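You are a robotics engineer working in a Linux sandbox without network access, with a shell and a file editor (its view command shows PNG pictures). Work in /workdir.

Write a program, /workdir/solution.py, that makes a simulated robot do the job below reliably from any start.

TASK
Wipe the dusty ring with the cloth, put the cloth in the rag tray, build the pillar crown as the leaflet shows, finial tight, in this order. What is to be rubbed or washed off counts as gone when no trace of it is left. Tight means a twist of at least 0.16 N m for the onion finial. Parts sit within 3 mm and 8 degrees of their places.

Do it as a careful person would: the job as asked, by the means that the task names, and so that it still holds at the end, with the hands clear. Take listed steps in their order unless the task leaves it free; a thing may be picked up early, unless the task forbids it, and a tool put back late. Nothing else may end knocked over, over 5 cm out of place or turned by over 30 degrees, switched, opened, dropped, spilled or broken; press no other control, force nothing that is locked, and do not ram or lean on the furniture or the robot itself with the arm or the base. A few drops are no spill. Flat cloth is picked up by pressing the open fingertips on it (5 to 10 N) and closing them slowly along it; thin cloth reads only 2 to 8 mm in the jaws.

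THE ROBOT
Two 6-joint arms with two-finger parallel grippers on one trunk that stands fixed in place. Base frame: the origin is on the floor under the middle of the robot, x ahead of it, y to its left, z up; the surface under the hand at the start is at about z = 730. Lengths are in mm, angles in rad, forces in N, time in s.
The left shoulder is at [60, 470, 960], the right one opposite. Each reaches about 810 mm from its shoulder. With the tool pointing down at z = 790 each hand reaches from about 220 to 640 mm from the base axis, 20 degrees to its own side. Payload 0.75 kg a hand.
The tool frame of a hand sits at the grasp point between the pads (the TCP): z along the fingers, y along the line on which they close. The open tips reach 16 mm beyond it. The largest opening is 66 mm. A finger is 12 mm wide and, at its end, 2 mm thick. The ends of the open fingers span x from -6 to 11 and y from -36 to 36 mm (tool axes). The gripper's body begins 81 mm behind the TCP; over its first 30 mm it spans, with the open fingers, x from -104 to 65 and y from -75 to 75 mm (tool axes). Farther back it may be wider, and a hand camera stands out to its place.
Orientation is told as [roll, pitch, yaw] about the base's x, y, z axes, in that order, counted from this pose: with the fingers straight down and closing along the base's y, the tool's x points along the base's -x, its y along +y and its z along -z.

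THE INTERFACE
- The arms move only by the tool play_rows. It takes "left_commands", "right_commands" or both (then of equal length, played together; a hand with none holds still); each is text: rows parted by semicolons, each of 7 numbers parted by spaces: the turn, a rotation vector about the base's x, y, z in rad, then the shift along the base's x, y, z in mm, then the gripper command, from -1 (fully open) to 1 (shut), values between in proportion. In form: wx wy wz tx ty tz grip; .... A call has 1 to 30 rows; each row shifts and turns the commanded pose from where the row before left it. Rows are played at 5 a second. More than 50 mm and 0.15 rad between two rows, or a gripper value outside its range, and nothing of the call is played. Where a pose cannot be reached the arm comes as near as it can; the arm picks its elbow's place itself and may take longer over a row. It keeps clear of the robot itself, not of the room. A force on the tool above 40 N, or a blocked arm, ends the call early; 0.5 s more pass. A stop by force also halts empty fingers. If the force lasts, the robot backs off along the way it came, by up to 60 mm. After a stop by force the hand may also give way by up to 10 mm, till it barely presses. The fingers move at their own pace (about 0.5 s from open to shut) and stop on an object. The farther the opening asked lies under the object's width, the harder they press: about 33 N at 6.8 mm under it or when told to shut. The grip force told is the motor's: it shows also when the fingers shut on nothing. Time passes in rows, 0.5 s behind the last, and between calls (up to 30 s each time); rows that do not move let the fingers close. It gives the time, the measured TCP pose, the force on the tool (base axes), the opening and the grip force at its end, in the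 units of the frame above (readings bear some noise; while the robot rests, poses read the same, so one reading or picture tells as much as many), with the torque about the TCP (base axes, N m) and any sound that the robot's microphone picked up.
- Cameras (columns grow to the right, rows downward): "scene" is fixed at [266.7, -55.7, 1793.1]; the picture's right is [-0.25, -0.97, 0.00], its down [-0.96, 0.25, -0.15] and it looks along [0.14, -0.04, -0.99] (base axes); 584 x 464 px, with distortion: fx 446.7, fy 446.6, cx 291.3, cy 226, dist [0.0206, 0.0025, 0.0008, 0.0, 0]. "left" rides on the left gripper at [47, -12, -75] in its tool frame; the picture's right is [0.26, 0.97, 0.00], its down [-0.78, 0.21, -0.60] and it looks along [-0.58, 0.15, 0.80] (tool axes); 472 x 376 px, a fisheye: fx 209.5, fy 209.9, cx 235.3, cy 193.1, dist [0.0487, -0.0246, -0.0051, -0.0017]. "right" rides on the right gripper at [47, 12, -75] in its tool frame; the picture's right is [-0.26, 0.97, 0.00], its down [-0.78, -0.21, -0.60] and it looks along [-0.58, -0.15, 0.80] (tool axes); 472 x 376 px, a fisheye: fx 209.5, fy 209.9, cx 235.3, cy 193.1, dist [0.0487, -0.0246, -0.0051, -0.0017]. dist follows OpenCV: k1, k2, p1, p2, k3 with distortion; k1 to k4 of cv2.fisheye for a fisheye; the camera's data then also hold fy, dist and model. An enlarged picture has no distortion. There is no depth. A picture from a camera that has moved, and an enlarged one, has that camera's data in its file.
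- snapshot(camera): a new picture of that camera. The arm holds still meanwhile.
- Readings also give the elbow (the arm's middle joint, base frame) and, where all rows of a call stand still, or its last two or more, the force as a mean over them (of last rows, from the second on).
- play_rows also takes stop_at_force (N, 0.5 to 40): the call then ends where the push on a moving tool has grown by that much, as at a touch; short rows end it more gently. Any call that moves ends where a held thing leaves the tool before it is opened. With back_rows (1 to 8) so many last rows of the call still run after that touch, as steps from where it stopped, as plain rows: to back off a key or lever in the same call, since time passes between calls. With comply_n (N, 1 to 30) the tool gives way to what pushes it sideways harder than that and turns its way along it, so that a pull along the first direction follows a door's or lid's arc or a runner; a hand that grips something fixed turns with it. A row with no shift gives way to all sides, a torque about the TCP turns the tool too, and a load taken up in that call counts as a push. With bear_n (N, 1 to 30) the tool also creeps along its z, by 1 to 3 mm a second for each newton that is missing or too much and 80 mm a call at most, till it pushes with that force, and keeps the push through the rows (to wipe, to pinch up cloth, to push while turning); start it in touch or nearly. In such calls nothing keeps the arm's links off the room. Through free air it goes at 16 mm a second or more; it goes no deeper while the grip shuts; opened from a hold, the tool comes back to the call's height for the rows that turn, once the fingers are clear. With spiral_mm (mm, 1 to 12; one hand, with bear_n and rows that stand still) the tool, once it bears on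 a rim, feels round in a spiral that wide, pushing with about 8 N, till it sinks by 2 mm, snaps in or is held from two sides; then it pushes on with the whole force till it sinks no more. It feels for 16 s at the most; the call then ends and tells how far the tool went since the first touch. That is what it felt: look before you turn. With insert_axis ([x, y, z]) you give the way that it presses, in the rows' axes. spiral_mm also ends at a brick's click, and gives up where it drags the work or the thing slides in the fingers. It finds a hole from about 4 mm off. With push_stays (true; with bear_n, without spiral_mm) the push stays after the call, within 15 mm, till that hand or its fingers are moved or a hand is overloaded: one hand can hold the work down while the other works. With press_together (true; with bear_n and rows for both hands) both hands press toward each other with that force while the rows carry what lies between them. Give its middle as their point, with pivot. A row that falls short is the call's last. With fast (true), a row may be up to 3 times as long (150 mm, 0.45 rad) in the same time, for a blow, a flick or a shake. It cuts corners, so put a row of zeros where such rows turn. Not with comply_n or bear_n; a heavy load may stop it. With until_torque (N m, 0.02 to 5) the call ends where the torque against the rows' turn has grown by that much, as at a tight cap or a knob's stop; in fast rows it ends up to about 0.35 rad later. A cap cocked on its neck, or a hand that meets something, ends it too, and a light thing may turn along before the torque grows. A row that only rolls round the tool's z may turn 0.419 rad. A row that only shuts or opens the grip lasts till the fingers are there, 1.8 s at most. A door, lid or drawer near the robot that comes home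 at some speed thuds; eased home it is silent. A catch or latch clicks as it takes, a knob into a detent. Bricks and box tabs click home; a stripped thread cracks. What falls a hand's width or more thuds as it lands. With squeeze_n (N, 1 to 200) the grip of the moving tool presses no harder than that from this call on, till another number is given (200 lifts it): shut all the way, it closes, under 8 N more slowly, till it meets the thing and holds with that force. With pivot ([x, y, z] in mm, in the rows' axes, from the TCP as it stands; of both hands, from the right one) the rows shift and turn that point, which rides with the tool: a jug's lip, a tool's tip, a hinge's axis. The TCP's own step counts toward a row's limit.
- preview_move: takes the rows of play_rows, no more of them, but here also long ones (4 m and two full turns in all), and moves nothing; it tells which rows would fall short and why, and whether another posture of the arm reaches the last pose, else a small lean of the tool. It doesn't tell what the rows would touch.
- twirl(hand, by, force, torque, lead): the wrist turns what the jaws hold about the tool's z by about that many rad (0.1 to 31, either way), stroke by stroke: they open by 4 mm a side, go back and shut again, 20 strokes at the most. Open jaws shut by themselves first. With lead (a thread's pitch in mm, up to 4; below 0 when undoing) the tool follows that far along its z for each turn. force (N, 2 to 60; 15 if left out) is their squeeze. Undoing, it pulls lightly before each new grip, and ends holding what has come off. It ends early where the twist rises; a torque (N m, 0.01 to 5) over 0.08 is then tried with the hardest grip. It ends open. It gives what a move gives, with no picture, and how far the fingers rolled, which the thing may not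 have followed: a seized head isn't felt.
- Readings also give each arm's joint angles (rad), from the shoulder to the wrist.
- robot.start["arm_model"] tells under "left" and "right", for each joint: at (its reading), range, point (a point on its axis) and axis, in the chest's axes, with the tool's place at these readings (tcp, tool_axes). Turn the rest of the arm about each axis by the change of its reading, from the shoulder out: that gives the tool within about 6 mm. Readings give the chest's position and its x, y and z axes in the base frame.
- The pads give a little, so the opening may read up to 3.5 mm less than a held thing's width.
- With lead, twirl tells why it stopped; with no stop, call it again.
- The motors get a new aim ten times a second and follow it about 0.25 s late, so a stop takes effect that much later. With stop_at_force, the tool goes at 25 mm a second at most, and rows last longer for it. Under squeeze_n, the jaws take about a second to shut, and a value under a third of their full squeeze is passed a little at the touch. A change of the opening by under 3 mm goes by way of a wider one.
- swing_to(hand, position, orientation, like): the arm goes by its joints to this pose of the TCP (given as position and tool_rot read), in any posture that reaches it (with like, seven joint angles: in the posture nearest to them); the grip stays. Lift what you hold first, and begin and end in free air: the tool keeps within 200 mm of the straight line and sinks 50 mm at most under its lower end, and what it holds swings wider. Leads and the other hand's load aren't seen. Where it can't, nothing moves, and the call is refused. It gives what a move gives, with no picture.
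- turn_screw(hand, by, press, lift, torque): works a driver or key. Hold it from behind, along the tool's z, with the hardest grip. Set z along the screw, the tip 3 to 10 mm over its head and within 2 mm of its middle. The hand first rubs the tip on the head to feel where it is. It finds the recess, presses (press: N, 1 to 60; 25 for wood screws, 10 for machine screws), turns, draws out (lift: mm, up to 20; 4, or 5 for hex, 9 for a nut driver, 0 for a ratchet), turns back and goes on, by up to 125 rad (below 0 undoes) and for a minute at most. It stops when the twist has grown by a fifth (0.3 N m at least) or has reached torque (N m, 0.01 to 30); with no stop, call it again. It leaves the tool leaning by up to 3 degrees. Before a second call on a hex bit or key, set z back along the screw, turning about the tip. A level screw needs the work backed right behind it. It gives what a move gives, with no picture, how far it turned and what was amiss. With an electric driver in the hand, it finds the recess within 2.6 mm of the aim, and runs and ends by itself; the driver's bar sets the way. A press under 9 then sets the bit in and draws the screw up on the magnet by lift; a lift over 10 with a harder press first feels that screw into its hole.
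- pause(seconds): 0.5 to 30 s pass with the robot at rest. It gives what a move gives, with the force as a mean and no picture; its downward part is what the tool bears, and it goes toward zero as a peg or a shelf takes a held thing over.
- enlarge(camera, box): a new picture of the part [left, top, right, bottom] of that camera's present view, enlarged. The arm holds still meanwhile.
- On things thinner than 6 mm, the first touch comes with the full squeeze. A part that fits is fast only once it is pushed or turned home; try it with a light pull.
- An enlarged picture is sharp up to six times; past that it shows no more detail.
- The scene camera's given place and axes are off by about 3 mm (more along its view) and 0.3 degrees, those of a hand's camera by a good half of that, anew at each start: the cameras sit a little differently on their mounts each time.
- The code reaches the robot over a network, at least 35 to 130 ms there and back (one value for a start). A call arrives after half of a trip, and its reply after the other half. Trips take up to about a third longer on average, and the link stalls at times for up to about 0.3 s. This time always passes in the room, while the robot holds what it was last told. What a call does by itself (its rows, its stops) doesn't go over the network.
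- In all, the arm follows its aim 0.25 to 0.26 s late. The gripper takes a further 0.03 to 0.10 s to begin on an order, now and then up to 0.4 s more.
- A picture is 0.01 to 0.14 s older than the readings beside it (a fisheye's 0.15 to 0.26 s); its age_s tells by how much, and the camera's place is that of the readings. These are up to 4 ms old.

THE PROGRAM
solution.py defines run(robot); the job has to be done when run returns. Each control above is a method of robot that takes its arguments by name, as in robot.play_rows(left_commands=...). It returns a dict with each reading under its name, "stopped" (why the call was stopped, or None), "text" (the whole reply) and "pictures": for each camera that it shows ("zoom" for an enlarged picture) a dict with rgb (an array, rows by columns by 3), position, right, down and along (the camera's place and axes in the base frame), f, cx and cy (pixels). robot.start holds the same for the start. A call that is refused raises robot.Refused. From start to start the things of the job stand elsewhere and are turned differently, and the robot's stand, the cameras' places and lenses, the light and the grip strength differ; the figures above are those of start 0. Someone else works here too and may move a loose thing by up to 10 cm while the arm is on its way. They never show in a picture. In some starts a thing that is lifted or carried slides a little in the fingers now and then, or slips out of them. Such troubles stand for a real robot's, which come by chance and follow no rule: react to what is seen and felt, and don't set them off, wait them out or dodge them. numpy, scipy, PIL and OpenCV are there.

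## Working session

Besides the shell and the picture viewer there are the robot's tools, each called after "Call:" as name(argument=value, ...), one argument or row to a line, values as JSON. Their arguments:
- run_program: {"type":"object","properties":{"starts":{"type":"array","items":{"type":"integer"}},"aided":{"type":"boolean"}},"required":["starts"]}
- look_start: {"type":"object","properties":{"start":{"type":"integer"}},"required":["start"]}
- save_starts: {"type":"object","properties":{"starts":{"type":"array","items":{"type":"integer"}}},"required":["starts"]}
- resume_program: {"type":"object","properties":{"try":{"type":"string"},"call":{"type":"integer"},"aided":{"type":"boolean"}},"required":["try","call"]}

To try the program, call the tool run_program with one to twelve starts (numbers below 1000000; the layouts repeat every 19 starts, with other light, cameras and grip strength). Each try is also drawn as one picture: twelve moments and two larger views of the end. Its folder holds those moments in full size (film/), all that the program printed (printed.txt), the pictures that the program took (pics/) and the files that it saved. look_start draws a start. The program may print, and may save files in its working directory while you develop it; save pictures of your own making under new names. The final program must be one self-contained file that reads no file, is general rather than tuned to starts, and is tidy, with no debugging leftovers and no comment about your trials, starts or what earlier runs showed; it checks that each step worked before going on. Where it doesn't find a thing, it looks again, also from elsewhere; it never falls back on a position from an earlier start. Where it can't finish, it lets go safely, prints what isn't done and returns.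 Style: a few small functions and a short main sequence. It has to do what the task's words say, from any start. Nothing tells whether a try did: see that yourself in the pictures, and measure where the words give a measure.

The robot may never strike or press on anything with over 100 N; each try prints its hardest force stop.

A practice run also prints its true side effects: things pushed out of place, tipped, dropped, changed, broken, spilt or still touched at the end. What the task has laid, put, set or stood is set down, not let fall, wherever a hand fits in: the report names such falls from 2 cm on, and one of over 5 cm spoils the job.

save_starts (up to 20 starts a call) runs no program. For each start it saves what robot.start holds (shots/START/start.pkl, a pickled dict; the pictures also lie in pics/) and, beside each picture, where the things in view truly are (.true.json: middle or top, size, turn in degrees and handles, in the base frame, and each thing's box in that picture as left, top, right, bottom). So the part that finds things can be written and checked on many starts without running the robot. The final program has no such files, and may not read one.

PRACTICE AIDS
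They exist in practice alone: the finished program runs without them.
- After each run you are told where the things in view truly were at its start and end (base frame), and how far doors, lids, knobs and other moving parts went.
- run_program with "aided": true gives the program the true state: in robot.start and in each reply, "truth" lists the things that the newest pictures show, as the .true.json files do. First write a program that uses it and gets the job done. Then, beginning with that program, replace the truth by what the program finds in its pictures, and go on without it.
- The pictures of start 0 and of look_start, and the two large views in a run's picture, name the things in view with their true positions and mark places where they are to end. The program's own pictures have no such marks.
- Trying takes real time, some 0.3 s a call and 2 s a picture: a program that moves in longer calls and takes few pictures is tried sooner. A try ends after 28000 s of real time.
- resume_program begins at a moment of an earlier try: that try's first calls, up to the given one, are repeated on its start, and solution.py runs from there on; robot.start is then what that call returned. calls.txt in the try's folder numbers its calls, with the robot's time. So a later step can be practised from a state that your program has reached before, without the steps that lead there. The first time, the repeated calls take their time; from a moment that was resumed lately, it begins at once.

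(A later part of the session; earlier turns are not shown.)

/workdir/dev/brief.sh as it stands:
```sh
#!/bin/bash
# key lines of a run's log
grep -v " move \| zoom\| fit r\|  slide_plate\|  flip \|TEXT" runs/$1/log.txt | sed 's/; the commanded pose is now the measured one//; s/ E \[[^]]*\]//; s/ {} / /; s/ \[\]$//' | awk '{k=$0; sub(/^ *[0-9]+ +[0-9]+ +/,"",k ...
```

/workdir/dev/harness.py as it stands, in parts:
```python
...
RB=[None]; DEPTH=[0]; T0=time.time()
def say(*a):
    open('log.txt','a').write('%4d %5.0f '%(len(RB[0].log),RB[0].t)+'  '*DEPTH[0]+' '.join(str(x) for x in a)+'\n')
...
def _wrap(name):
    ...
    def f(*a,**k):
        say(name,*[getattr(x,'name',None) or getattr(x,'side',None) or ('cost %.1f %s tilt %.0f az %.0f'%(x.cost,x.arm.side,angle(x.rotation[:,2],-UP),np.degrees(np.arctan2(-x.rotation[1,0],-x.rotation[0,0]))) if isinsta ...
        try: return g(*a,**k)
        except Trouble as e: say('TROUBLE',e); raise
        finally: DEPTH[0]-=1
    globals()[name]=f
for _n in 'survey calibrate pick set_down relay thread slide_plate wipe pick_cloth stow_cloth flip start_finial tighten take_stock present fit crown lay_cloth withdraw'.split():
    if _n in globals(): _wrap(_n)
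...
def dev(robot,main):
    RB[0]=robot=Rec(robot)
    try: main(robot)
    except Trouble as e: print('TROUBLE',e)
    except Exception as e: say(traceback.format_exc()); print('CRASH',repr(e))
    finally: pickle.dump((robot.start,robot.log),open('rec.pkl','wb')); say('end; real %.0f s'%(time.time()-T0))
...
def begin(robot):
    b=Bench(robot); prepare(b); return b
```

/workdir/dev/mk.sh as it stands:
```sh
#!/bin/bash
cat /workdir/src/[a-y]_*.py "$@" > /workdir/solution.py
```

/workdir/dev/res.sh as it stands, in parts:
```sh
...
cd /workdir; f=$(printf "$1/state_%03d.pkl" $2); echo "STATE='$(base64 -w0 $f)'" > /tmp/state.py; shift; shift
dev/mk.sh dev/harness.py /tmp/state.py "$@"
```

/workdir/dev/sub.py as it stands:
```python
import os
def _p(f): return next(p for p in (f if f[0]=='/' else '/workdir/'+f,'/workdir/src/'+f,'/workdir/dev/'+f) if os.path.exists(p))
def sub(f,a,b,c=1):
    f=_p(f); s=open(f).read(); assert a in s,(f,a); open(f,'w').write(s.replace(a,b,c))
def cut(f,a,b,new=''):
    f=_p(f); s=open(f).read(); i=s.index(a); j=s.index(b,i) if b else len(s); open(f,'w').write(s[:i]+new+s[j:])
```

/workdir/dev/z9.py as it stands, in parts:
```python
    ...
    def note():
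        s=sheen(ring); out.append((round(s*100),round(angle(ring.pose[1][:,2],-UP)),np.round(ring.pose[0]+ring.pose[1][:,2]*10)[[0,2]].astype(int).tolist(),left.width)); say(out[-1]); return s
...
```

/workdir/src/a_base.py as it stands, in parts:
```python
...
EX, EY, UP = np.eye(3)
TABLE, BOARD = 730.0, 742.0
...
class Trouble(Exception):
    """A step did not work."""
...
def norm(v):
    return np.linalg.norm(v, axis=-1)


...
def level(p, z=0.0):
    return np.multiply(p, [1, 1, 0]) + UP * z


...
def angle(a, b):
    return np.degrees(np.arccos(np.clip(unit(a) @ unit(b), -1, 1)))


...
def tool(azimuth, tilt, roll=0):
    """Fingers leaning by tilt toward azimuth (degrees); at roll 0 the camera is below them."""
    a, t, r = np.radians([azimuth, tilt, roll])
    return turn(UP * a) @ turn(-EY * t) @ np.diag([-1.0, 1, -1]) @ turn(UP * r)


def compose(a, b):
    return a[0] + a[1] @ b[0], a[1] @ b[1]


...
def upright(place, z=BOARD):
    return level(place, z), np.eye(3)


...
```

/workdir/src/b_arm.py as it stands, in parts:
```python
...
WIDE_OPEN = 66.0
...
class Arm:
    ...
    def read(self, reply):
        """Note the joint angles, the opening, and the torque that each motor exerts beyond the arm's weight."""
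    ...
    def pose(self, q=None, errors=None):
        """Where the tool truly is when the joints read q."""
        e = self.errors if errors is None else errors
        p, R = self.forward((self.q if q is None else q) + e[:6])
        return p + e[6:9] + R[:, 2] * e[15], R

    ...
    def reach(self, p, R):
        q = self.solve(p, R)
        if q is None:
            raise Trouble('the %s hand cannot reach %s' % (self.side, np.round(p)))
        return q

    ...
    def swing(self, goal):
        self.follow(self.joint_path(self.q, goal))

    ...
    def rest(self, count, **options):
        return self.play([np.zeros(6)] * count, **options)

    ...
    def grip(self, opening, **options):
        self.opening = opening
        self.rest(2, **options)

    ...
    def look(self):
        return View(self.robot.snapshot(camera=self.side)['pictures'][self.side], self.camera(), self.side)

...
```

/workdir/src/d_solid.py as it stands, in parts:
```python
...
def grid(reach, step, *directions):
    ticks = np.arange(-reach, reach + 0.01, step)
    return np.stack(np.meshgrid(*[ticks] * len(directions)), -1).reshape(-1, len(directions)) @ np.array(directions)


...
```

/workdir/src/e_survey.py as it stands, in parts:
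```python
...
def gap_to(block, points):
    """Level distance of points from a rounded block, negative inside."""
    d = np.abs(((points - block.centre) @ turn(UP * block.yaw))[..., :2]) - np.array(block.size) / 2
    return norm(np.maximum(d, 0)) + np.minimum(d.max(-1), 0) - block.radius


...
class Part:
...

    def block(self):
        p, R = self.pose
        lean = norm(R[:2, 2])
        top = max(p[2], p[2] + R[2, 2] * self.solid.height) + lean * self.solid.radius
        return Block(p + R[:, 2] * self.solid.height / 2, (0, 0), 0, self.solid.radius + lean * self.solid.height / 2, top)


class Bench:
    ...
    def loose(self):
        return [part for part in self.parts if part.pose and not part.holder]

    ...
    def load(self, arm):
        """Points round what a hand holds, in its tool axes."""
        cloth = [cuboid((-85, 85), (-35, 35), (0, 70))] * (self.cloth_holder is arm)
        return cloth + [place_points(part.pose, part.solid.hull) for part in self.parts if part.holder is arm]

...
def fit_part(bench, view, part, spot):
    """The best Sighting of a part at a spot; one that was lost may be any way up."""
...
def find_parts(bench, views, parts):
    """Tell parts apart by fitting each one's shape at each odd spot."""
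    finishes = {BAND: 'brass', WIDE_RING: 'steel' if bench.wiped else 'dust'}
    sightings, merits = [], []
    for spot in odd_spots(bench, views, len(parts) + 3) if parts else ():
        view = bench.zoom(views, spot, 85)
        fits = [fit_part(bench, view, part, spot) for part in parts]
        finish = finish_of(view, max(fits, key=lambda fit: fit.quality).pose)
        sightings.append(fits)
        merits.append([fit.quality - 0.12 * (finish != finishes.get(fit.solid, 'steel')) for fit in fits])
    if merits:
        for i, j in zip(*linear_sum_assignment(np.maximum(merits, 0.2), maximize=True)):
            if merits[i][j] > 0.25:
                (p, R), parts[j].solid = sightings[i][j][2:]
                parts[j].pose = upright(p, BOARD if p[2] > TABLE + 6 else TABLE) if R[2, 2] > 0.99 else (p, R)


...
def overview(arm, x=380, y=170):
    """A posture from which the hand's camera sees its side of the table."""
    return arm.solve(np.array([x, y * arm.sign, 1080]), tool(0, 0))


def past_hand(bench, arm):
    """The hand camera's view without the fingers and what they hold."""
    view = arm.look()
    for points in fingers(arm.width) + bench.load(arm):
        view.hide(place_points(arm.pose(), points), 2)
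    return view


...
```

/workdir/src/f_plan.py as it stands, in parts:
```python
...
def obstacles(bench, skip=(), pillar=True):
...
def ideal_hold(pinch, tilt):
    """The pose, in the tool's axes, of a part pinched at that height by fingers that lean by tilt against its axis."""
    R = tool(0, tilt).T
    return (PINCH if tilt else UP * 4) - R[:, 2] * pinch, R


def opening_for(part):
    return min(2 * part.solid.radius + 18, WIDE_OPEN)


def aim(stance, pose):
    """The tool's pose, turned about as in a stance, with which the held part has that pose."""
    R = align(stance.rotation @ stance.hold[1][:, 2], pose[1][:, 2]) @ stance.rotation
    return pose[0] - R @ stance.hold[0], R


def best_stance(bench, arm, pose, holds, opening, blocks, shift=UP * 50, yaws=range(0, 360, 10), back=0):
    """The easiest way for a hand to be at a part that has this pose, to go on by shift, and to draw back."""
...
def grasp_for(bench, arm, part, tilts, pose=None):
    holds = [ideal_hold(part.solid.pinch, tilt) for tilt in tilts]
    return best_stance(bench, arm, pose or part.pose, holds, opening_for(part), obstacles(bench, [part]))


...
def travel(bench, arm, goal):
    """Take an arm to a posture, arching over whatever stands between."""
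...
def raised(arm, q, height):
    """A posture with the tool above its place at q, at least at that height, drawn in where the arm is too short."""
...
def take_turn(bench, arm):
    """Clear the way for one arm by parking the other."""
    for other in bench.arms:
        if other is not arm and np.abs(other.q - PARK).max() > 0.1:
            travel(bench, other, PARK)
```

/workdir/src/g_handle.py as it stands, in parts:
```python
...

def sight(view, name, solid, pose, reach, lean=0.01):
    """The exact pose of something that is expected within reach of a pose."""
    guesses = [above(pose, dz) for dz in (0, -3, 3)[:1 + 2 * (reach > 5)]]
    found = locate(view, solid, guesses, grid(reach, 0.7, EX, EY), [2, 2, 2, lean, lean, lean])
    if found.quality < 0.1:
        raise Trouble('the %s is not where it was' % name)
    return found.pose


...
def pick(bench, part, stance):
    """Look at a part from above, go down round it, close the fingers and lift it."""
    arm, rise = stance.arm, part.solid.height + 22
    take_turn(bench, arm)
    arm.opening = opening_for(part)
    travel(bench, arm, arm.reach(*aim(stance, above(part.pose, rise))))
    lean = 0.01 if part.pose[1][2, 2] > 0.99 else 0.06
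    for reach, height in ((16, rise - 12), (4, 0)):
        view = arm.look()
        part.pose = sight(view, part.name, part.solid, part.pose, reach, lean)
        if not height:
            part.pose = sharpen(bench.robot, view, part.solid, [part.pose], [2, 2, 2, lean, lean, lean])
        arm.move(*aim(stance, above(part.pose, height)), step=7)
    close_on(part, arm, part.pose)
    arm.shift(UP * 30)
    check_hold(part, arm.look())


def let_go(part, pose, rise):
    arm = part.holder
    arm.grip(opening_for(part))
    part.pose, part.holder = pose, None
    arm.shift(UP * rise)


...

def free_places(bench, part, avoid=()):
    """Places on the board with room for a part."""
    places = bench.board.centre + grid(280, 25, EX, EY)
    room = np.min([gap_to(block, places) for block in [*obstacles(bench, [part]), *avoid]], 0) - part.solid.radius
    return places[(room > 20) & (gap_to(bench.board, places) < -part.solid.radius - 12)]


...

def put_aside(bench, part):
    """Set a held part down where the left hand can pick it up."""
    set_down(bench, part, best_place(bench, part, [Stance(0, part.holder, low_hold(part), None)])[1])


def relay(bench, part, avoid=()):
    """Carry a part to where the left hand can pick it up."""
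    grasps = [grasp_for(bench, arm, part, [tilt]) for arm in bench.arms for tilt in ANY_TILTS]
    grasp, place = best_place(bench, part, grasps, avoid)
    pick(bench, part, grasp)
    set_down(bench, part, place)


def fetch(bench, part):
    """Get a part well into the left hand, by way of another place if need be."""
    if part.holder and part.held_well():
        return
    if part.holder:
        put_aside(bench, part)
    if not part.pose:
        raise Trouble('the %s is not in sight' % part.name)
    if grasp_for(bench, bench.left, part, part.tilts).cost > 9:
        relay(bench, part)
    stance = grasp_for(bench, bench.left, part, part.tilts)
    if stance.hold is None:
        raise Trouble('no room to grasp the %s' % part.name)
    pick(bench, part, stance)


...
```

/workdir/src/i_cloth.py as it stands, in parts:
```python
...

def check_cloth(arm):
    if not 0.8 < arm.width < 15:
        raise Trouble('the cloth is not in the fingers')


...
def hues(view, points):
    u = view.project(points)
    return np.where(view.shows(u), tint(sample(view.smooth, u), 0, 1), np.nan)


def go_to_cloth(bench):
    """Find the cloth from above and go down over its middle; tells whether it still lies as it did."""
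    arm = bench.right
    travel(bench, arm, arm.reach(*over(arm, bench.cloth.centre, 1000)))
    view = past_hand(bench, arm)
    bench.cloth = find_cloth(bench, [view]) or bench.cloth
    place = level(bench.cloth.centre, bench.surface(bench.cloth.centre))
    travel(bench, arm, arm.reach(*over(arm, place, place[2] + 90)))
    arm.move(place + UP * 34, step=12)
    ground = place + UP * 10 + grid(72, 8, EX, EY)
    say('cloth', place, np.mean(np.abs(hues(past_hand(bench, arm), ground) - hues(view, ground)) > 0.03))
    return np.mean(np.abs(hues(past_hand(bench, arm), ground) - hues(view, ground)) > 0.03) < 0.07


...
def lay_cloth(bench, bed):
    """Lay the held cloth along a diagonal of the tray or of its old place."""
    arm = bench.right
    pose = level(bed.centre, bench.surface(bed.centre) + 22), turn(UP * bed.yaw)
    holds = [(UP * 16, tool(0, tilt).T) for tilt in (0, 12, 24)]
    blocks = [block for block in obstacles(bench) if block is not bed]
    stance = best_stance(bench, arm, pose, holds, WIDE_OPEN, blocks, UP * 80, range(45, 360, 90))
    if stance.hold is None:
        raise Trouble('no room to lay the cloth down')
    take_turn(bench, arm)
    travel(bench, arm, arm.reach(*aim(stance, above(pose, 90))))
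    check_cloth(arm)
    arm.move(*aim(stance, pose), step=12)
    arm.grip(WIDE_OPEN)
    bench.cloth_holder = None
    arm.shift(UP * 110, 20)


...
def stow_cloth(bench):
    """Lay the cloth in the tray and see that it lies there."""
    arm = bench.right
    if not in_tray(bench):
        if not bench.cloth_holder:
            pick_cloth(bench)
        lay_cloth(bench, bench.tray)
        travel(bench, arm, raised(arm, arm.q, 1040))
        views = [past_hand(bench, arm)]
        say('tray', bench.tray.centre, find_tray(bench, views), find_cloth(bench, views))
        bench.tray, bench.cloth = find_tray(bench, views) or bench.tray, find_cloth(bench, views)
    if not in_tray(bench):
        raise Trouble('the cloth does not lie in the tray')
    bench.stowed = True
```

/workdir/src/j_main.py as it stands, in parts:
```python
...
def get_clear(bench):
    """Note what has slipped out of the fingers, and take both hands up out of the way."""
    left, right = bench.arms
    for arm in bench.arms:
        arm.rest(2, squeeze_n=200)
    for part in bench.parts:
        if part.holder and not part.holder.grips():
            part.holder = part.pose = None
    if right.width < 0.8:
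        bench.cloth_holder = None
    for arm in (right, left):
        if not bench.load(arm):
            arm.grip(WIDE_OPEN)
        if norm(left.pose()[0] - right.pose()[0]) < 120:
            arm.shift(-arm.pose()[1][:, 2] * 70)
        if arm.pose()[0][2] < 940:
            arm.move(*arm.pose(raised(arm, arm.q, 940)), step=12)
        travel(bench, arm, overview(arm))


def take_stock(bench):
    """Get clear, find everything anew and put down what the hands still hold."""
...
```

```bash
cd /workdir && bash dev/brief.sh 043_start39 130 | awk '$1>=100' | grep -v cinch | head -150
```

```text
 102   255   tray [377.5  12.5   0. ] None None
 102   255   TROUBLE the cloth does not lie in the tray
 102   255 take_stock
 107   269   survey
 124   295   set_down dusty ring [357.9 150.8   0. ]
 130   316     press 4.047015110000251 went [ 1.2 -0.8 -3.1] w 58.7
 132   319 stow_cloth
 132   319 fit dusty ring
 132   319   pick dusty ring cost 1.8 left tilt 45 az -150
 142   330   thread dusty ring
 143   335     STOP stopped in row 7 (left hand): the held thing left the tool
 144   336     TROUBLE stopped in row 7 (left hand): the held thing left the tool
 144   336 take_stock
 150   353   survey
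 168   388 fit dusty ring
 168   388     present dusty ring 30
 168   388       pick dusty ring cost 1.9 left tilt 45 az -140
 170   397         TROUBLE the dusty ring is not where it was
 170   397 take_stock
 177   418   survey
 195   453 fit dusty ring
 195   453     present dusty ring 30
 195   453       pick dusty ring cost 1.9 left tilt 45 az -140
 199   466         TROUBLE the dusty ring is not where it was
 199   466 take_stock
 206   486   survey
 224   518 fit dusty ring
 224   518     present dusty ring 30
 224   518       pick dusty ring cost 1.9 left tilt 45 az -140
 226   526         TROUBLE the dusty ring is not where it was
 226   526 take_stock
 233   547   survey
 251   580 fit dusty ring
 251   580     present dusty ring 30
 251   580       pick dusty ring cost 1.9 left tilt 45 az -140
 258   596         TROUBLE the fingers did not close on the dusty ring
 258   596 take_stock
 265   617   survey
 283   648 fit dusty ring
 283   648   pick dusty ring cost 3.2 left tilt 41 az -110
 293   665   thread dusty ring
 301   681     press 5 went [  0.1   0.4 -27.2] w 58.8
 303   687     press 7 went [ 1.3 -1.  -7. ] w 58.8
 303   687     seat -0.7250291644312483
 305   690 fit first band
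 305   690   pick first band cost 4.2 left tilt 45 az -50
 315   703   thread first band
 324   718     press 5 went [ -0.1   0.  -26.7] w 35.0
 326   724     press 7 went [ 1.2 -0.8 -7.6] w 34.9
 326   724     seat -0.05928742036087442
 328   727 fit globe
 328   727   pick globe cost 1.7 left tilt 45 az 60
 339   745   thread globe
 349   766     press 5 went [ -0.    0.2 -26. ] w 52.1
 351   771     press 7 went [ 0.9 -1.1 -8.9] w 52.1
 351   771     seat 0.25485424615555985
 353   774 fit second band
 353   774   pick second band cost 1.8 left tilt 45 az 60
 356   783     TROUBLE the second band is not where it was
 356   783 take_stock
 363   801   survey
 374   804 fit second band
 374   804   pick second band cost 1.8 left tilt 41 az 20
 385   831   thread second band
 393   846     press 5 went [  0.    0.3 -26.5] w 34.6
 395   850     press 7 went [ 1.3 -0.9 -7.8] w 34.6
 395   850     seat -0.8536806094838312
 397   853 fit bright ring
 397   853     present bright ring 30
 397   853       pick bright ring cost 1.8 left tilt 45 az -120
 418   896     set_down bright ring [ 332.9 -124.2    0. ]
 424   922       press 3.0 went [-0.2  0.3 -2.5] w 48.8
 426   925   pick bright ring cost 7.7 left tilt 41 az -90
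 438   950   thread bright ring
 447   968     press 5 went [  0.6  -0.7 -22.8] w 48.7
 448   970     press 7 went [ 1.1 -1.2 -7.1] w 48.7
 448   970     seat -0.7318220268473397
 450   973 crown finial
 459   997   start_finial finial
 459   997     relay finial
 459   997       pick finial cost 1.5 right tilt 35 az 40
 470  1025       set_down finial [307.9 150.8   0. ]
 475  1036         press 3.0 went [ 1.1  3.  -0.2] w 40.4
 477  1041     pick finial cost 0.0 left tilt 0 az -50
 497  1082     press 5 went [ 0.6 -0.1 -8.5] w 37.5
 497  1082     height 145.6185688771626
 500  1090     height 145.3154012170312 [  0.1 -11.8  -7.3  -0.1   0.2  -0. ]
 501  1091   tighten
 510  1123     rolled False -2.843 0.022 [511.3 221.5 924.8] 39.0
 519  1154     rolled False -2.831 0.055 [508.7 222.7 920.7] 37.6
 528  1185     rolled False -2.838 0.066 [504.7 224.7 919.6] 38.0
 537  1215     rolled False -2.845 0.023 [503.5 225.3 915.8] 37.5
 546  1248     rolled False -2.841 0.068 [501.9 225.9 915.4] 37.7
 555  1280     rolled False -2.838 0.090 [501.4 229.6 909.9] 35.8
 563  1304     STOP stopped in row 14 (left hand): the torque grew by the amount asked
 564  1304     rolled True 0.949 -0.183 [502.9 228.8 914.4] 36.9
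 570  1317     STOP stopped in row 5 (left hand): the held thing left the tool
 571  1318     press 10 went [ 0.2 -0.8 -5.1] w 35.9
 580  1330 withdraw
 588  1355 end; real 2799 s
```

```bash
cd /workdir && awk '$1>=140 && $1<=293' runs/043_start39/log.txt | grep -v "move r\|slide_plate" | cut -c1-170 | head -70; python3 - <<'E'
import pickle
s,log=pickle.load(open('/workdir/runs/043_start39/rec.pkl','rb'))
last=None
for i,(n,k,o) in enumerate(log[:295]):
    for t in o.get('truth',[]):
        if 'dusty' in t['name'] and 'centre' in t and i>130:
            x=(t['centre'],t.get('tilt'))
            if x!=last: print(i+1,n,x); last=x
E
cat runs/043_start39/printed.txt
```

```text
 140   330     move l [358.8 150.1 794.3] err [ 4.1 -1.6  2. ] calls 1 E [-0.2 -4.2  0.7 -0.1  0.5  0. ] w 58.6
 141   330     fit r30h24 q0.25 [362.6 147.5 776.7] moved [3.2 1.4 1.7] lean [-3.3 -0.1] vs true [-2.1 -3.5  2.7] tilt 1
 142   330      zoom q0.30 [362.4 147.2 776.7] moved [-0.2 -0.3 -0.1] lean [-1.6  0.1] vs true [-1.9 -3.7  2.7] tilt 1
 142   330   thread dusty ring
 143   335     STOP stopped in row 7 (left hand): the held thing left the tool; the commanded pose is now the measured one
 144   336     TROUBLE stopped in row 7 (left hand): the held thing left the tool; the commanded pose is now the measured one
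 144   336   TROUBLE stopped in row 7 (left hand): the held thing left the tool; the commanded pose is now the measured one
 144   336 take_stock
 150   353   survey
 168   388 fit dusty ring
 168   388   flip dusty ring
 168   388     present dusty ring 30
 168   388       pick dusty ring cost 1.9 left tilt 45 az -140
 170   397         fit r30h24 q0.10 [351.9 126.9 740.8] moved [-14.6 -17.4  -1.2] lean [-0.3 -0.3] vs true [-14.2 -20.2  -1.2] tilt 0
 170   397         TROUBLE the dusty ring is not where it was
 170   397       TROUBLE the dusty ring is not where it was
 170   397     TROUBLE the dusty ring is not where it was
 170   397   TROUBLE the dusty ring is not where it was
 170   397 take_stock
 176   411   move l [370.9 148.1 940. ] err [ 0.2 -0.4 -0.8] calls 1 E [-0.2 -3.8 -2.3 -0.1  0.4  0. ] w 66.2
 177   418   survey
 195   453 fit dusty ring
 195   453   flip dusty ring
 195   453     present dusty ring 30
 195   453       pick dusty ring cost 1.9 left tilt 45 az -140
 197   462         fit r30h24 q0.13 [351.4 126.6 741. ] moved [-15.1 -17.4  -1. ] lean [-0.3 -0.2] vs true [-14.7 -20.5  -1. ] tilt 0
 198   466         move l [354.7 129.4 804.5] err [ 1.6 -0.9 -0.4] calls 1 E [ 0.5  2.1  1.5  0.1 -0.4  0.1] w 66.0
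 199   466         fit r30h24 q0.06 [352.3 124.7 740.4] moved [ 0.9 -1.9 -0.6] lean [-0.9  0.1] vs true [-13.9 -22.3  -1.6] tilt 0
 199   466         TROUBLE the dusty ring is not where it was
 199   466       TROUBLE the dusty ring is not where it was
 199   466     TROUBLE the dusty ring is not where it was
 199   466   TROUBLE the dusty ring is not where it was
 199   466 take_stock
 205   479   move l [354.8 129.  940. ] err [ 0.1 -1.5  3. ] calls 1 E [-0.3 -3.6 -2.2 -0.1  0.4  0.1] w 66.0
 206   486   survey
 224   518 fit dusty ring
 224   518   flip dusty ring
 224   518     present dusty ring 30
 224   518       pick dusty ring cost 1.9 left tilt 45 az -140
 226   526         fit r30h24 q0.10 [352.2 127.8 741.3] moved [-13.4 -16.6  -0.7] lean [-0.4 -0.6] vs true [-13.9 -19.3  -0.7] tilt 0
 226   526         TROUBLE the dusty ring is not where it was
 226   526       TROUBLE the dusty ring is not where it was
 226   526     TROUBLE the dusty ring is not where it was
 226   526   TROUBLE the dusty ring is not where it was
 226   526 take_stock
 232   540   move l [367.8 148.9 940. ] err [ 1.9 -0.9  1.7] calls 1 E [-0.  -3.8 -2.  -0.1  0.4  0. ] w 65.6
 233   547   survey
 251   580 fit dusty ring
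 251   580   flip dusty ring
 251   580     present dusty ring 30
 251   580       pick dusty ring cost 1.9 left tilt 45 az -140
 253   589         fit r30h24 q0.12 [349.8 129.4 741.8] moved [-16.8 -16.3  -0.2] lean [-0.2 -0.2] vs true [-16.3 -17.6  -0.2] tilt 0
 254   592         move l [353.2 132.3 805.4] err [ 0.2 -0.8 -1.4] calls 1 E [ 0.4  2.2  1.3  0.1 -0.4 -0. ] w 65.9
 255   592         fit r30h24 q0.12 [353.1 124.7 740.6] moved [ 3.3 -4.7 -1.2] lean [-0.3 -0.6] vs true [-12.9 -22.4  -1.4] tilt 0
 256   592          zoom q-0.06 [353.  125.1 740.8] moved [-0.1  0.4  0.1] lean [ 0.2 -0.4] vs true [-13.  -22.   -1.2] tilt 0
 257   595         move l [356.6 127.9 770.3] err [-0.7  1.   0.4] calls 1 E [ 0.6  2.2 -1.4  0.  -0.4 -0. ] w 65.8
 258   596         TROUBLE the fingers did not close on the dusty ring
 258   596       TROUBLE the fingers did not close on the dusty ring
 258   596     TROUBLE the fingers did not close on the dusty ring
 258   596   TROUBLE the fingers did not close on the dusty ring
 258   596 take_stock
 264   610   move l [356.7 127.7 940. ] err [ 0.8 -0.9  2.1] calls 1 E [-0.1 -3.7 -2.2 -0.1  0.4  0. ] w 65.7
 265   617   survey
 283   648 fit dusty ring
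 283   648   flip dusty ring
 283   648   pick dusty ring cost 3.2 left tilt 41 az -110
 285   656     fit r30h24 q0.33 [387.7 162.9 743.6] moved [-3.6 -3.1  1.6] lean [ 0.2 -0. ] vs true [-1.3 -4.1  1.6] tilt 0
 286   658     move l [389.1 166.6 797.4] err [-0.3 -0.5  0.2] calls 1 E [ 0.5  2.  -1.5 -0.  -0.4 -0. ] w 66.0
 287   658     fit r30h24 q0.36 [387.7 163.  744.1] moved [0.  0.1 0.5] lean [ 0.4 -0.3] vs true [-1.2 -4.   2.1] tilt 0
 288   658      zoom q0.34 [387.8 162.8 744.1] moved [ 0.1 -0.2  0. ] lean [ 0.  -0.1] vs true [-1.2 -4.2  2.1] tilt 0
132 play_rows ([358.0, 154.0, 754.0], 0)
139 play_rows ([360.0, 153.0, 754.0], 0)
140 play_rows ([364.0, 151.0, 786.0], 1)
143 play_rows ([366.0, 147.0, 754.0], 0)
258 play_rows ([389.0, 167.0, 754.0], 0)
290 play_rows ([393.0, 166.0, 754.0], 0)
291 play_rows ([393.0, 166.0, 784.0], 1)
294 play_rows ([551.0, 29.0, 911.0], 1)
```

```bash
cd /workdir && cat > /tmp/slips.py <<'E'
import pickle,glob,re,sys
for d in sorted(glob.glob('/workdir/runs/0*_start*')):
    if int(d.split('/')[-1][:3])<int(sys.argv[1]): continue
    try: L=open(d+'/log.txt').read()
    except: continue
    ev=[int(l.split()[0]) for l in L.split('\n') if ('STOP' in l and 'left the tool' in l) or ('TROUBLE' in l and 'slipped' in l)]
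    if not ev: continue
    s,log=pickle.load(open(d+'/rec.pkl','rb'))
    for n in sorted(set(ev)):
        n_,k,o=log[n-1]
        if k.get('bear_n'): continue
        side='left' if 'left_commands' in k else 'right'
        prev=[l for l in L.split('\n') if l and l.split()[0].isdigit() and int(l.split()[0])<n and re.search('pick |thread |set_down |present |start_finial ',l)][-1]
        name=re.search('(dusty|bright|band|globe|finial)',prev)[1]
        aft=[(t['centre'],t.get('tilt')) for j in range(n-1,min(n+14,len(log))) for t in log[j][2].get('truth',[]) if name in t['name'] and 'centre' in t]
        print(d.split('/')[-1],n,' '.join(prev.split()[2:6]),(o.get('stopped') or '')[:18],o.get(side+'_position'),[x for i,x in enumerate(aft) if x not in aft[:i]][:3])
E
python3 /tmp/slips.py 30; cat > /tmp/q.py <<'E'
import glob,re,collections,numpy as np
Q=collections.defaultdict(list)
for d in sorted(glob.glob('/workdir/runs/04[0-3]_start*')):
    try: L=open(d+'/log.txt').read().split('\n')
    except: continue
    for i,l in enumerate(L):
        if re.search(r' pick (dusty|first|second|globe|bright|finial)',l):
            f=[x for x in L[i+1:i+8] if ' fit r' in x][:2]
            for k,x in enumerate(f):
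                m=re.search(r'fit (\w+) q([-\d.]+).*vs true \[([^\]]*)\]',x)
                if m: Q[m[1],k,bool(np.linalg.norm(np.array(m[3].split(),float)[:2])<14)].append(float(m[2]))
for k in sorted(Q): print(k,len(Q[k]),sorted(Q[k])[:12] if k[2] else sorted(Q[k]))
E
python3 /tmp/q.py
```

```text
037_start4 49 pick first band cost stopped in row 6 ( [401.1, 128.1, 799.2] [([404.0, 134.0, 750.0], 0), ([561.0, 302.0, 750.0], 0)]
040_start22 221 pick globe cost 1.7 stopped in row 6 ( [583.9, 177.3, 809.1] [([582.0, 174.0, 764.0], 0)]
040_start22 382 pick finial cost 0.2  None [([535.0, -242.0, 776.0], 1), ([535.0, -242.0, 775.0], 0)]
041_start48 91 pick dusty ring cost stopped in row 5 ( [425.5, -83.1, 965.0] [([406.0, -49.0, 901.0], 114), ([406.0, -50.0, 901.0], 118), ([416.0, -110.0, 935.0], 118)]
043_start38 145 pick globe cost 1.7 stopped in row 6 ( [462.7, 292.4, 797.8] [([469.0, 385.0, 752.0], 180)]
043_start39 143 thread dusty ring stopped in row 7 ( [373.9, 151.4, 974.8] [([366.0, 147.0, 754.0], 0)]
043_start59 172 thread globe stopped in row 8 ( [372.1, 352.5, 943.6] [([254.0, 329.0, 764.0], 180)]
('r18h16', 0, False) 1 [-0.11]
('r18h16', 0, True) 38 [0.37, 0.38, 0.39, 0.4, 0.4, 0.4, 0.41, 0.41, 0.41, 0.42, 0.42, 0.43]
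('r18h16', 1, True) 38 [0.36, 0.37, 0.39, 0.39, 0.4, 0.4, 0.41, 0.41, 0.41, 0.41, 0.41, 0.41]
('r24h24', 0, False) 1 [-0.21]
('r24h24', 0, True) 37 [0.29, 0.3, 0.31, 0.33, 0.35, 0.36, 0.37, 0.38, 0.39, 0.4, 0.41, 0.41]
('r24h24', 1, True) 37 [0.35, 0.35, 0.36, 0.36, 0.36, 0.36, 0.38, 0.38, 0.38, 0.39, 0.4, 0.4]
('r26h67', 0, True) 33 [0.3, 0.33, 0.34, 0.35, 0.36, 0.36, 0.36, 0.37, 0.37, 0.37, 0.37, 0.37]
('r26h67', 1, True) 33 [0.33, 0.35, 0.35, 0.35, 0.35, 0.36, 0.36, 0.36, 0.37, 0.37, 0.38, 0.38]
('r28h44', 0, True) 22 [0.31, 0.31, 0.32, 0.32, 0.32, 0.33, 0.34, 0.36, 0.36, 0.37, 0.37, 0.38]
('r28h44', 1, True) 22 [0.29, 0.3, 0.31, 0.32, 0.33, 0.33, 0.33, 0.35, 0.37, 0.38, 0.38, 0.38]
('r30h24', 0, False) 8 [-0.21, -0.2, -0.17, -0.13, 0.1, 0.1, 0.12, 0.13]
('r30h24', 0, True) 42 [0.33, 0.33, 0.35, 0.35, 0.41, 0.41, 0.42, 0.43, 0.43, 0.44, 0.46, 0.47]
('r30h24', 1, False) 2 [0.06, 0.12]
('r30h24', 1, True) 42 [0.35, 0.36, 0.36, 0.36, 0.37, 0.38, 0.39, 0.4, 0.4, 0.42, 0.42, 0.43]
```

```bash
cd /workdir && cp -r src /tmp/src_bak_ctx10
python3 - <<'E'
import sys; sys.path.insert(0,'/workdir/dev')
from sub import *
cut('g_handle.py','def free_places','def put_aside','''def free_places(bench, part, step, avoid):
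    """Places on the board with room for a part."""
    places = bench.board.centre + grid(275, step, EX, EY)
    room = np.min([gap_to(block, places) for block in [*obstacles(bench, [part]), *avoid]], 0) - part.solid.radius
    return places[(room > 20) & (gap_to(bench.board, places) < -part.solid.radius - 10)]


def best_place(bench, part, grasps, avoid=()):
    """The best of some grasps, and where to set the part down with it.

    Best is a place where the left hand can take it as it needs to, next one where it can take it at all.
    """
    best = np.inf, None, None
    for step, tilt, toll in ((25, part.tilts[0], 0), (12.5, 35, 8)):
        places = [(toll + min(grasp_for(bench, bench.left, part, [tilt], upright(place)).cost, 40), place)
                  for place in free_places(bench, part, step, avoid) if best[0] > toll + 4]
        for later, place in sorted(places, key=cost_of):
            for grasp in grasps:
                if later + grasp.cost < best[0]:
                    drop = best_stance(bench, grasp.arm, upright(place), [grasp.hold], opening_for(part), obstacles(bench, [part]))
                    best = min(best, (later + grasp.cost + drop.cost, grasp, place), key=cost_of)
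    if best[1] is None:
        raise Trouble('no way to move the %s' % part.name)
    return best[1:]


''')
sub('g_handle.py','''    if grasp_for(bench, bench.left, part, part.tilts).cost > 9:
        relay(bench, part)
''','''    for bearable in (9, 14):
        if grasp_for(bench, bench.left, part, part.tilts).cost > bearable:
            relay(bench, part)
''')
sub('g_handle.py','def sight(view, name, solid, pose, reach, lean=0.01):','def sight(view, name, solid, pose, reach, lean, least=0.1):')
sub('g_handle.py','    if found.quality < 0.1:\n        raise Trouble(\'the %s is not where','    if found.quality < least:\n        raise Trouble(\'the %s is not where')
sub('g_handle.py','part.pose, reach, lean)\n','part.pose, reach, lean, 0.19)\n')
sub('g_handle.py','def let_go(','''def inspect(bench, part):
    """Look at a fallen part from close by and from the side, to see how it lies."""
    place, holds = level(part.block().centre), [ideal_hold(0, tilt) for tilt in (45, 30, 15)]
    stances = [best_stance(bench, arm, upright(place, BOARD + 85), holds, WIDE_OPEN, obstacles(bench))
               for arm in bench.arms if not bench.load(arm)]
    stance = min(stances, key=cost_of)
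    if stance.hold is not None:
        arm = stance.arm
        take_turn(bench, arm)
        travel(bench, arm, arm.reach(*aim(stance, upright(place, BOARD + 85))))
        part.note(fit_part(bench, past_hand(bench, arm), part, place))


def let_go(''')
sub('g_handle.py','part.pose, part.holder = pose, None','part.pose, part.holder, part.lost = pose, None, False')
sub('e_survey.py','    def block(self):','''    def note(self, sighting):
        (p, R), self.solid = sighting.pose, sighting.solid
        self.pose = upright(p, BOARD if p[2] > TABLE + 6 else TABLE) if R[2, 2] > 0.99 else (p, R)

    def block(self):''')
sub('e_survey.py','''                (p, R), parts[j].solid = sightings[i][j][2:]
                parts[j].pose = upright(p, BOARD if p[2] > TABLE + 6 else TABLE) if R[2, 2] > 0.99 else (p, R)
''','''                parts[j].note(sightings[i][j])
''')
sub('j_main.py','''            put_aside(bench, part)


def persist''','''            put_aside(bench, part)
    for part in bench.loose():
        if part.lost:
            inspect(bench, part)


def persist''')
sub('i_cloth.py','holds = [(UP * 16, tool(0, tilt).T)','holds = [(CLOTH_MIDDLE, tool(0, tilt).T)')
sub('i_cloth.py','def check_cloth','CLOTH_MIDDLE = np.array([-10, -10, 16])  # where the bulk of the pinched cloth hangs, in tool axes\n\n\ndef check_cloth')
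sub('i_cloth.py','travel(bench, arm, raised(arm, arm.q, 1040))','travel(bench, arm, overview(arm))')
sub('i_cloth.py',"    say('cloth', place, np.mean(np.abs(hues(past_hand(bench, arm), ground) - hues(view, ground)) > 0.03))\n","")
sub('harness.py',"'survey calibrate","'inspect survey calibrate")
E
grep -n "sight(" src/*.py | grep -v "^src/g_handle.py.*def "; cat dev/z9.py dev/z6.py
```

```text
src/g_handle.py:61:        part.pose = sight(view, part.name, part.solid, part.pose, reach, lean, 0.19)
src/h_build.py:78:    foot = sight(view or past_hand(bench, arm), 'pillar', bench.stack(), upright(bench.plate.centre), reach, 0.003)
src/h_build.py:176:    base = sight(past_hand(bench, bench.left), 'finial', FINIAL, upright(bench.plate.centre, BOARD + PILLAR_TOP + 4), 8, 0.003)[0]
VAR={(267, -56, 1793): ('raw', 22, 22, 7), (24, -237, 2048): ('raw', 16, 16, 7), (147, 66, 1775): ('comp', 20, 20, 7), (190, 99, 1773): ('comp', 15, 15, 7), (237, 152, 1802): ('comp', 10, 10, 7), (244, -114, 1788): ('comp', 15, 15, 2), (110, 81, 2104): ('comp', 15, 15, 12), (224, -201, 1768): ('comp', 25, 8, 7), (240, -271, 1720): ('comp', 10, 10, 12), (157, -72, 1758): ('comp', 20, 20, 0), (44, -114, 1757): ('comp', 25, 0, 7), (83, -131, 1746): ('comp', 22, 22, -6)}
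def main(robot):
    key=min(VAR,key=lambda k:norm(np.subtract(k,robot.start['pictures']['scene']['position']))); kind,ra,rb,depth=VAR[key]
    bench=begin(robot); ring=bench.rings[0]; left,right=bench.arms
    def first(bench):
        pose = present(bench, ring)
        offset = pose[0] - compose(left.pose(), ring.pose)[0]
        right.move(*facing(bench, pose, 100))
        pick_cloth(bench)
        travel(bench, right, right.solve(*facing(bench, pose, 100)))
        return offset
    try: offset=first(bench)
    except Trouble: take_stock(bench); offset=first(bench)
    out=[]
    def note():
        s=sheen(ring); out.append((round(s*100),round(angle(ring.pose[1][:,2],-UP)),np.round(ring.pose[0]+ring.pose[1][:,2]*10)[[0,2]].astype(int).tolist(),left.width)); say(out[-1]); return s
    note(); n=0
    try:
      for k in range(6):
        p,R=compose(left.pose(),ring.pose); pose=(p+offset,R)
        p,Rr=facing(bench,pose,-depth); right.move(p,Rr)
        a=left.pose()[1][:,1]; b=np.cross(R[:,2],a)
        C=[min(1,k/3,(30-k)/2)*(ra*a*np.cos(np.radians(36*k))+rb*b*np.sin(np.radians(36*k))) for k in range(31)]
        if kind=='raw': right.play(np.c_[np.zeros((30,3)),np.diff(C,axis=0)])
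        else: right.play(right.rows([right.solve(p+c,Rr) for c in C[1:]]))
        right.move(*facing(bench, pose, 100), step=25); check_cloth(right); left.rest(1)
        if note()>0.08: break
    finally: print(VAR[key],'grip',max(o.get('left_finger_force',0) for n,k,o in robot.log),out)
def run(robot): dev(robot,main)
def wipe(b,r): b.wiped=False
def stow_cloth(b): b.stowed=False
def run(robot): dev(robot,_run)
```

```bash
cd /workdir && cat > dev/z10.py <<'E'
def truth_of(part):
    w={'dusty ring':'dusty','bright ring':'bright'}.get(part.name,part.name.split()[-1]); seen={}
    for n,k,o in RB[0].log[-25:]:
        T=[(t['centre'],t.get('tilt')) for t in o.get('truth',[]) if w in t['name'] and 'centre' in t and 'size' in t]
        if T: seen=T
    return seen
def main(robot):
    rng=np.random.default_rng(int(abs(sum(robot.start['pictures']['scene']['position']))*10))
    bench=begin(robot); P=bench.parts; out=[]
    for i in (2,1,5,0,4):
        part=P[i]
        if robot.t>1050: break
        def grab(bench):
            if not part.pose: raise Trouble('gone')
            st=min((grasp_for(bench,a,part,(45,35)) for a in bench.arms),key=cost_of)
            if st.hold is None: raise Trouble('no grasp')
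            pick(bench,part,st)
        def again(bench):
            fetch(bench,part); say('FETCHED',part.name,part.solid is part.shapes[0],truth_of(part)); put_aside(bench,part)
        try:
            try: grab(bench)
            except Trouble: take_stock(bench); grab(bench)
            arm=part.holder; home=arm.pose()[0]; roll=rng.random()<0.5; h=110 if roll else rng.uniform(5,130)
            arm.swing(raised(arm,arm.q,home[2]+h)); q=arm.q.copy()
            q[5]-=np.sign(q[5])*(rng.uniform(1,2.4) if roll else rng.uniform(0,.3)*(h>40)); arm.swing(q)
            say('DROP',part.name,'h %.0f'%(h+30),'tilt %.0f'%angle(compose(arm.pose(),part.pose)[1][:,2],UP),arm.pose()[0])
            arm.grip(WIDE_OPEN); arm.rest(10)
            ok=0
            for attempt in range(3):
                try:
                    take_stock(bench)
                    say('AFTER',part.name,part.pose and (part.block().centre,round(angle(part.pose[1][:,2],UP))),part.solid is part.shapes[0],'true',truth_of(part))
                    if not part.pose: break
                    again(bench); ok=attempt+1; break
                except Trouble as e: say('RETRY',e)
            out.append((part.name[:6],ok))
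            if not ok:
                if part.holder: part.holder.grip(WIDE_OPEN); part.holder=None
                if not part.pose: P.remove(part); P.insert(i,copy(part)); P[i].name='x'; P[i].pose=upright(np.array([2000.,0,0])); P[i].holder=namedtuple('H','grips')(lambda:True)
        except Trouble as e: out.append((part.name[:6],str(e)))
    print(out)
_put_aside=put_aside
def put_aside(bench,part):
    if part.name!='x': _put_aside(bench,part)
def run(robot): dev(robot,main)
E
dev/mk.sh dev/harness.py dev/z8.py && (timeout 500 python3 dev/mock.py 8 > /tmp/o1 2>&1 & timeout 500 python3 dev/mock.py 1 > /tmp/o2 2>&1; wait); cat /tmp/o1 /tmp/o2; grep -h "relay\|set_down\|pick " /tmp/mock8/log.txt /tmp/mock1/log.txt
```

```text
8 t 523 calls 268 cpu 70 relays 1 low {}
1 t 507 calls 267 cpu 50 relays 1 low {}
   5    20     pick dusty ring cost 1.9 left tilt 45 az -150
  64   155   pick first band cost 2.2 left tilt 41 az 30
  87   189   pick globe cost 2.0 left tilt 45 az 90
 111   229   pick second band cost 2.0 left tilt 45 az 110
 136   271       pick bright ring cost 1.8 left tilt 45 az -100
 157   305     set_down bright ring [305.  -82.5   0. ]
 165   323   pick bright ring cost 2.9 left tilt 41 az -100
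 197   381     relay finial
 197   381       pick finial cost 2.1 right tilt 50 az 90
 208   400       set_down finial [305. 180.   0.]
 215   412     pick finial cost 0.0 left tilt 0 az -50
   5    19     pick dusty ring cost 3.7 left tilt 41 az -0
  64   151   pick first band cost 5.3 left tilt 41 az -90
  87   184   pick globe cost 1.8 left tilt 45 az 60
 111   222   pick second band cost 1.8 left tilt 45 az 60
 134   254       pick bright ring cost 1.8 left tilt 45 az 100
 154   287     set_down bright ring [ 313. -116.    0.]
 162   306   pick bright ring cost 2.5 left tilt 41 az -100
 196   364     relay finial
 196   364       pick finial cost 1.3 right tilt 35 az 10
 207   384       set_down finial [313. 159.   0.]
 214   396     pick finial cost 0.0 left tilt 0 az -50
```

```bash
cd /workdir && dev/mk.sh dev/harness.py dev/z10.py && python3 -m py_compile solution.py
```

```text
(no output)
```

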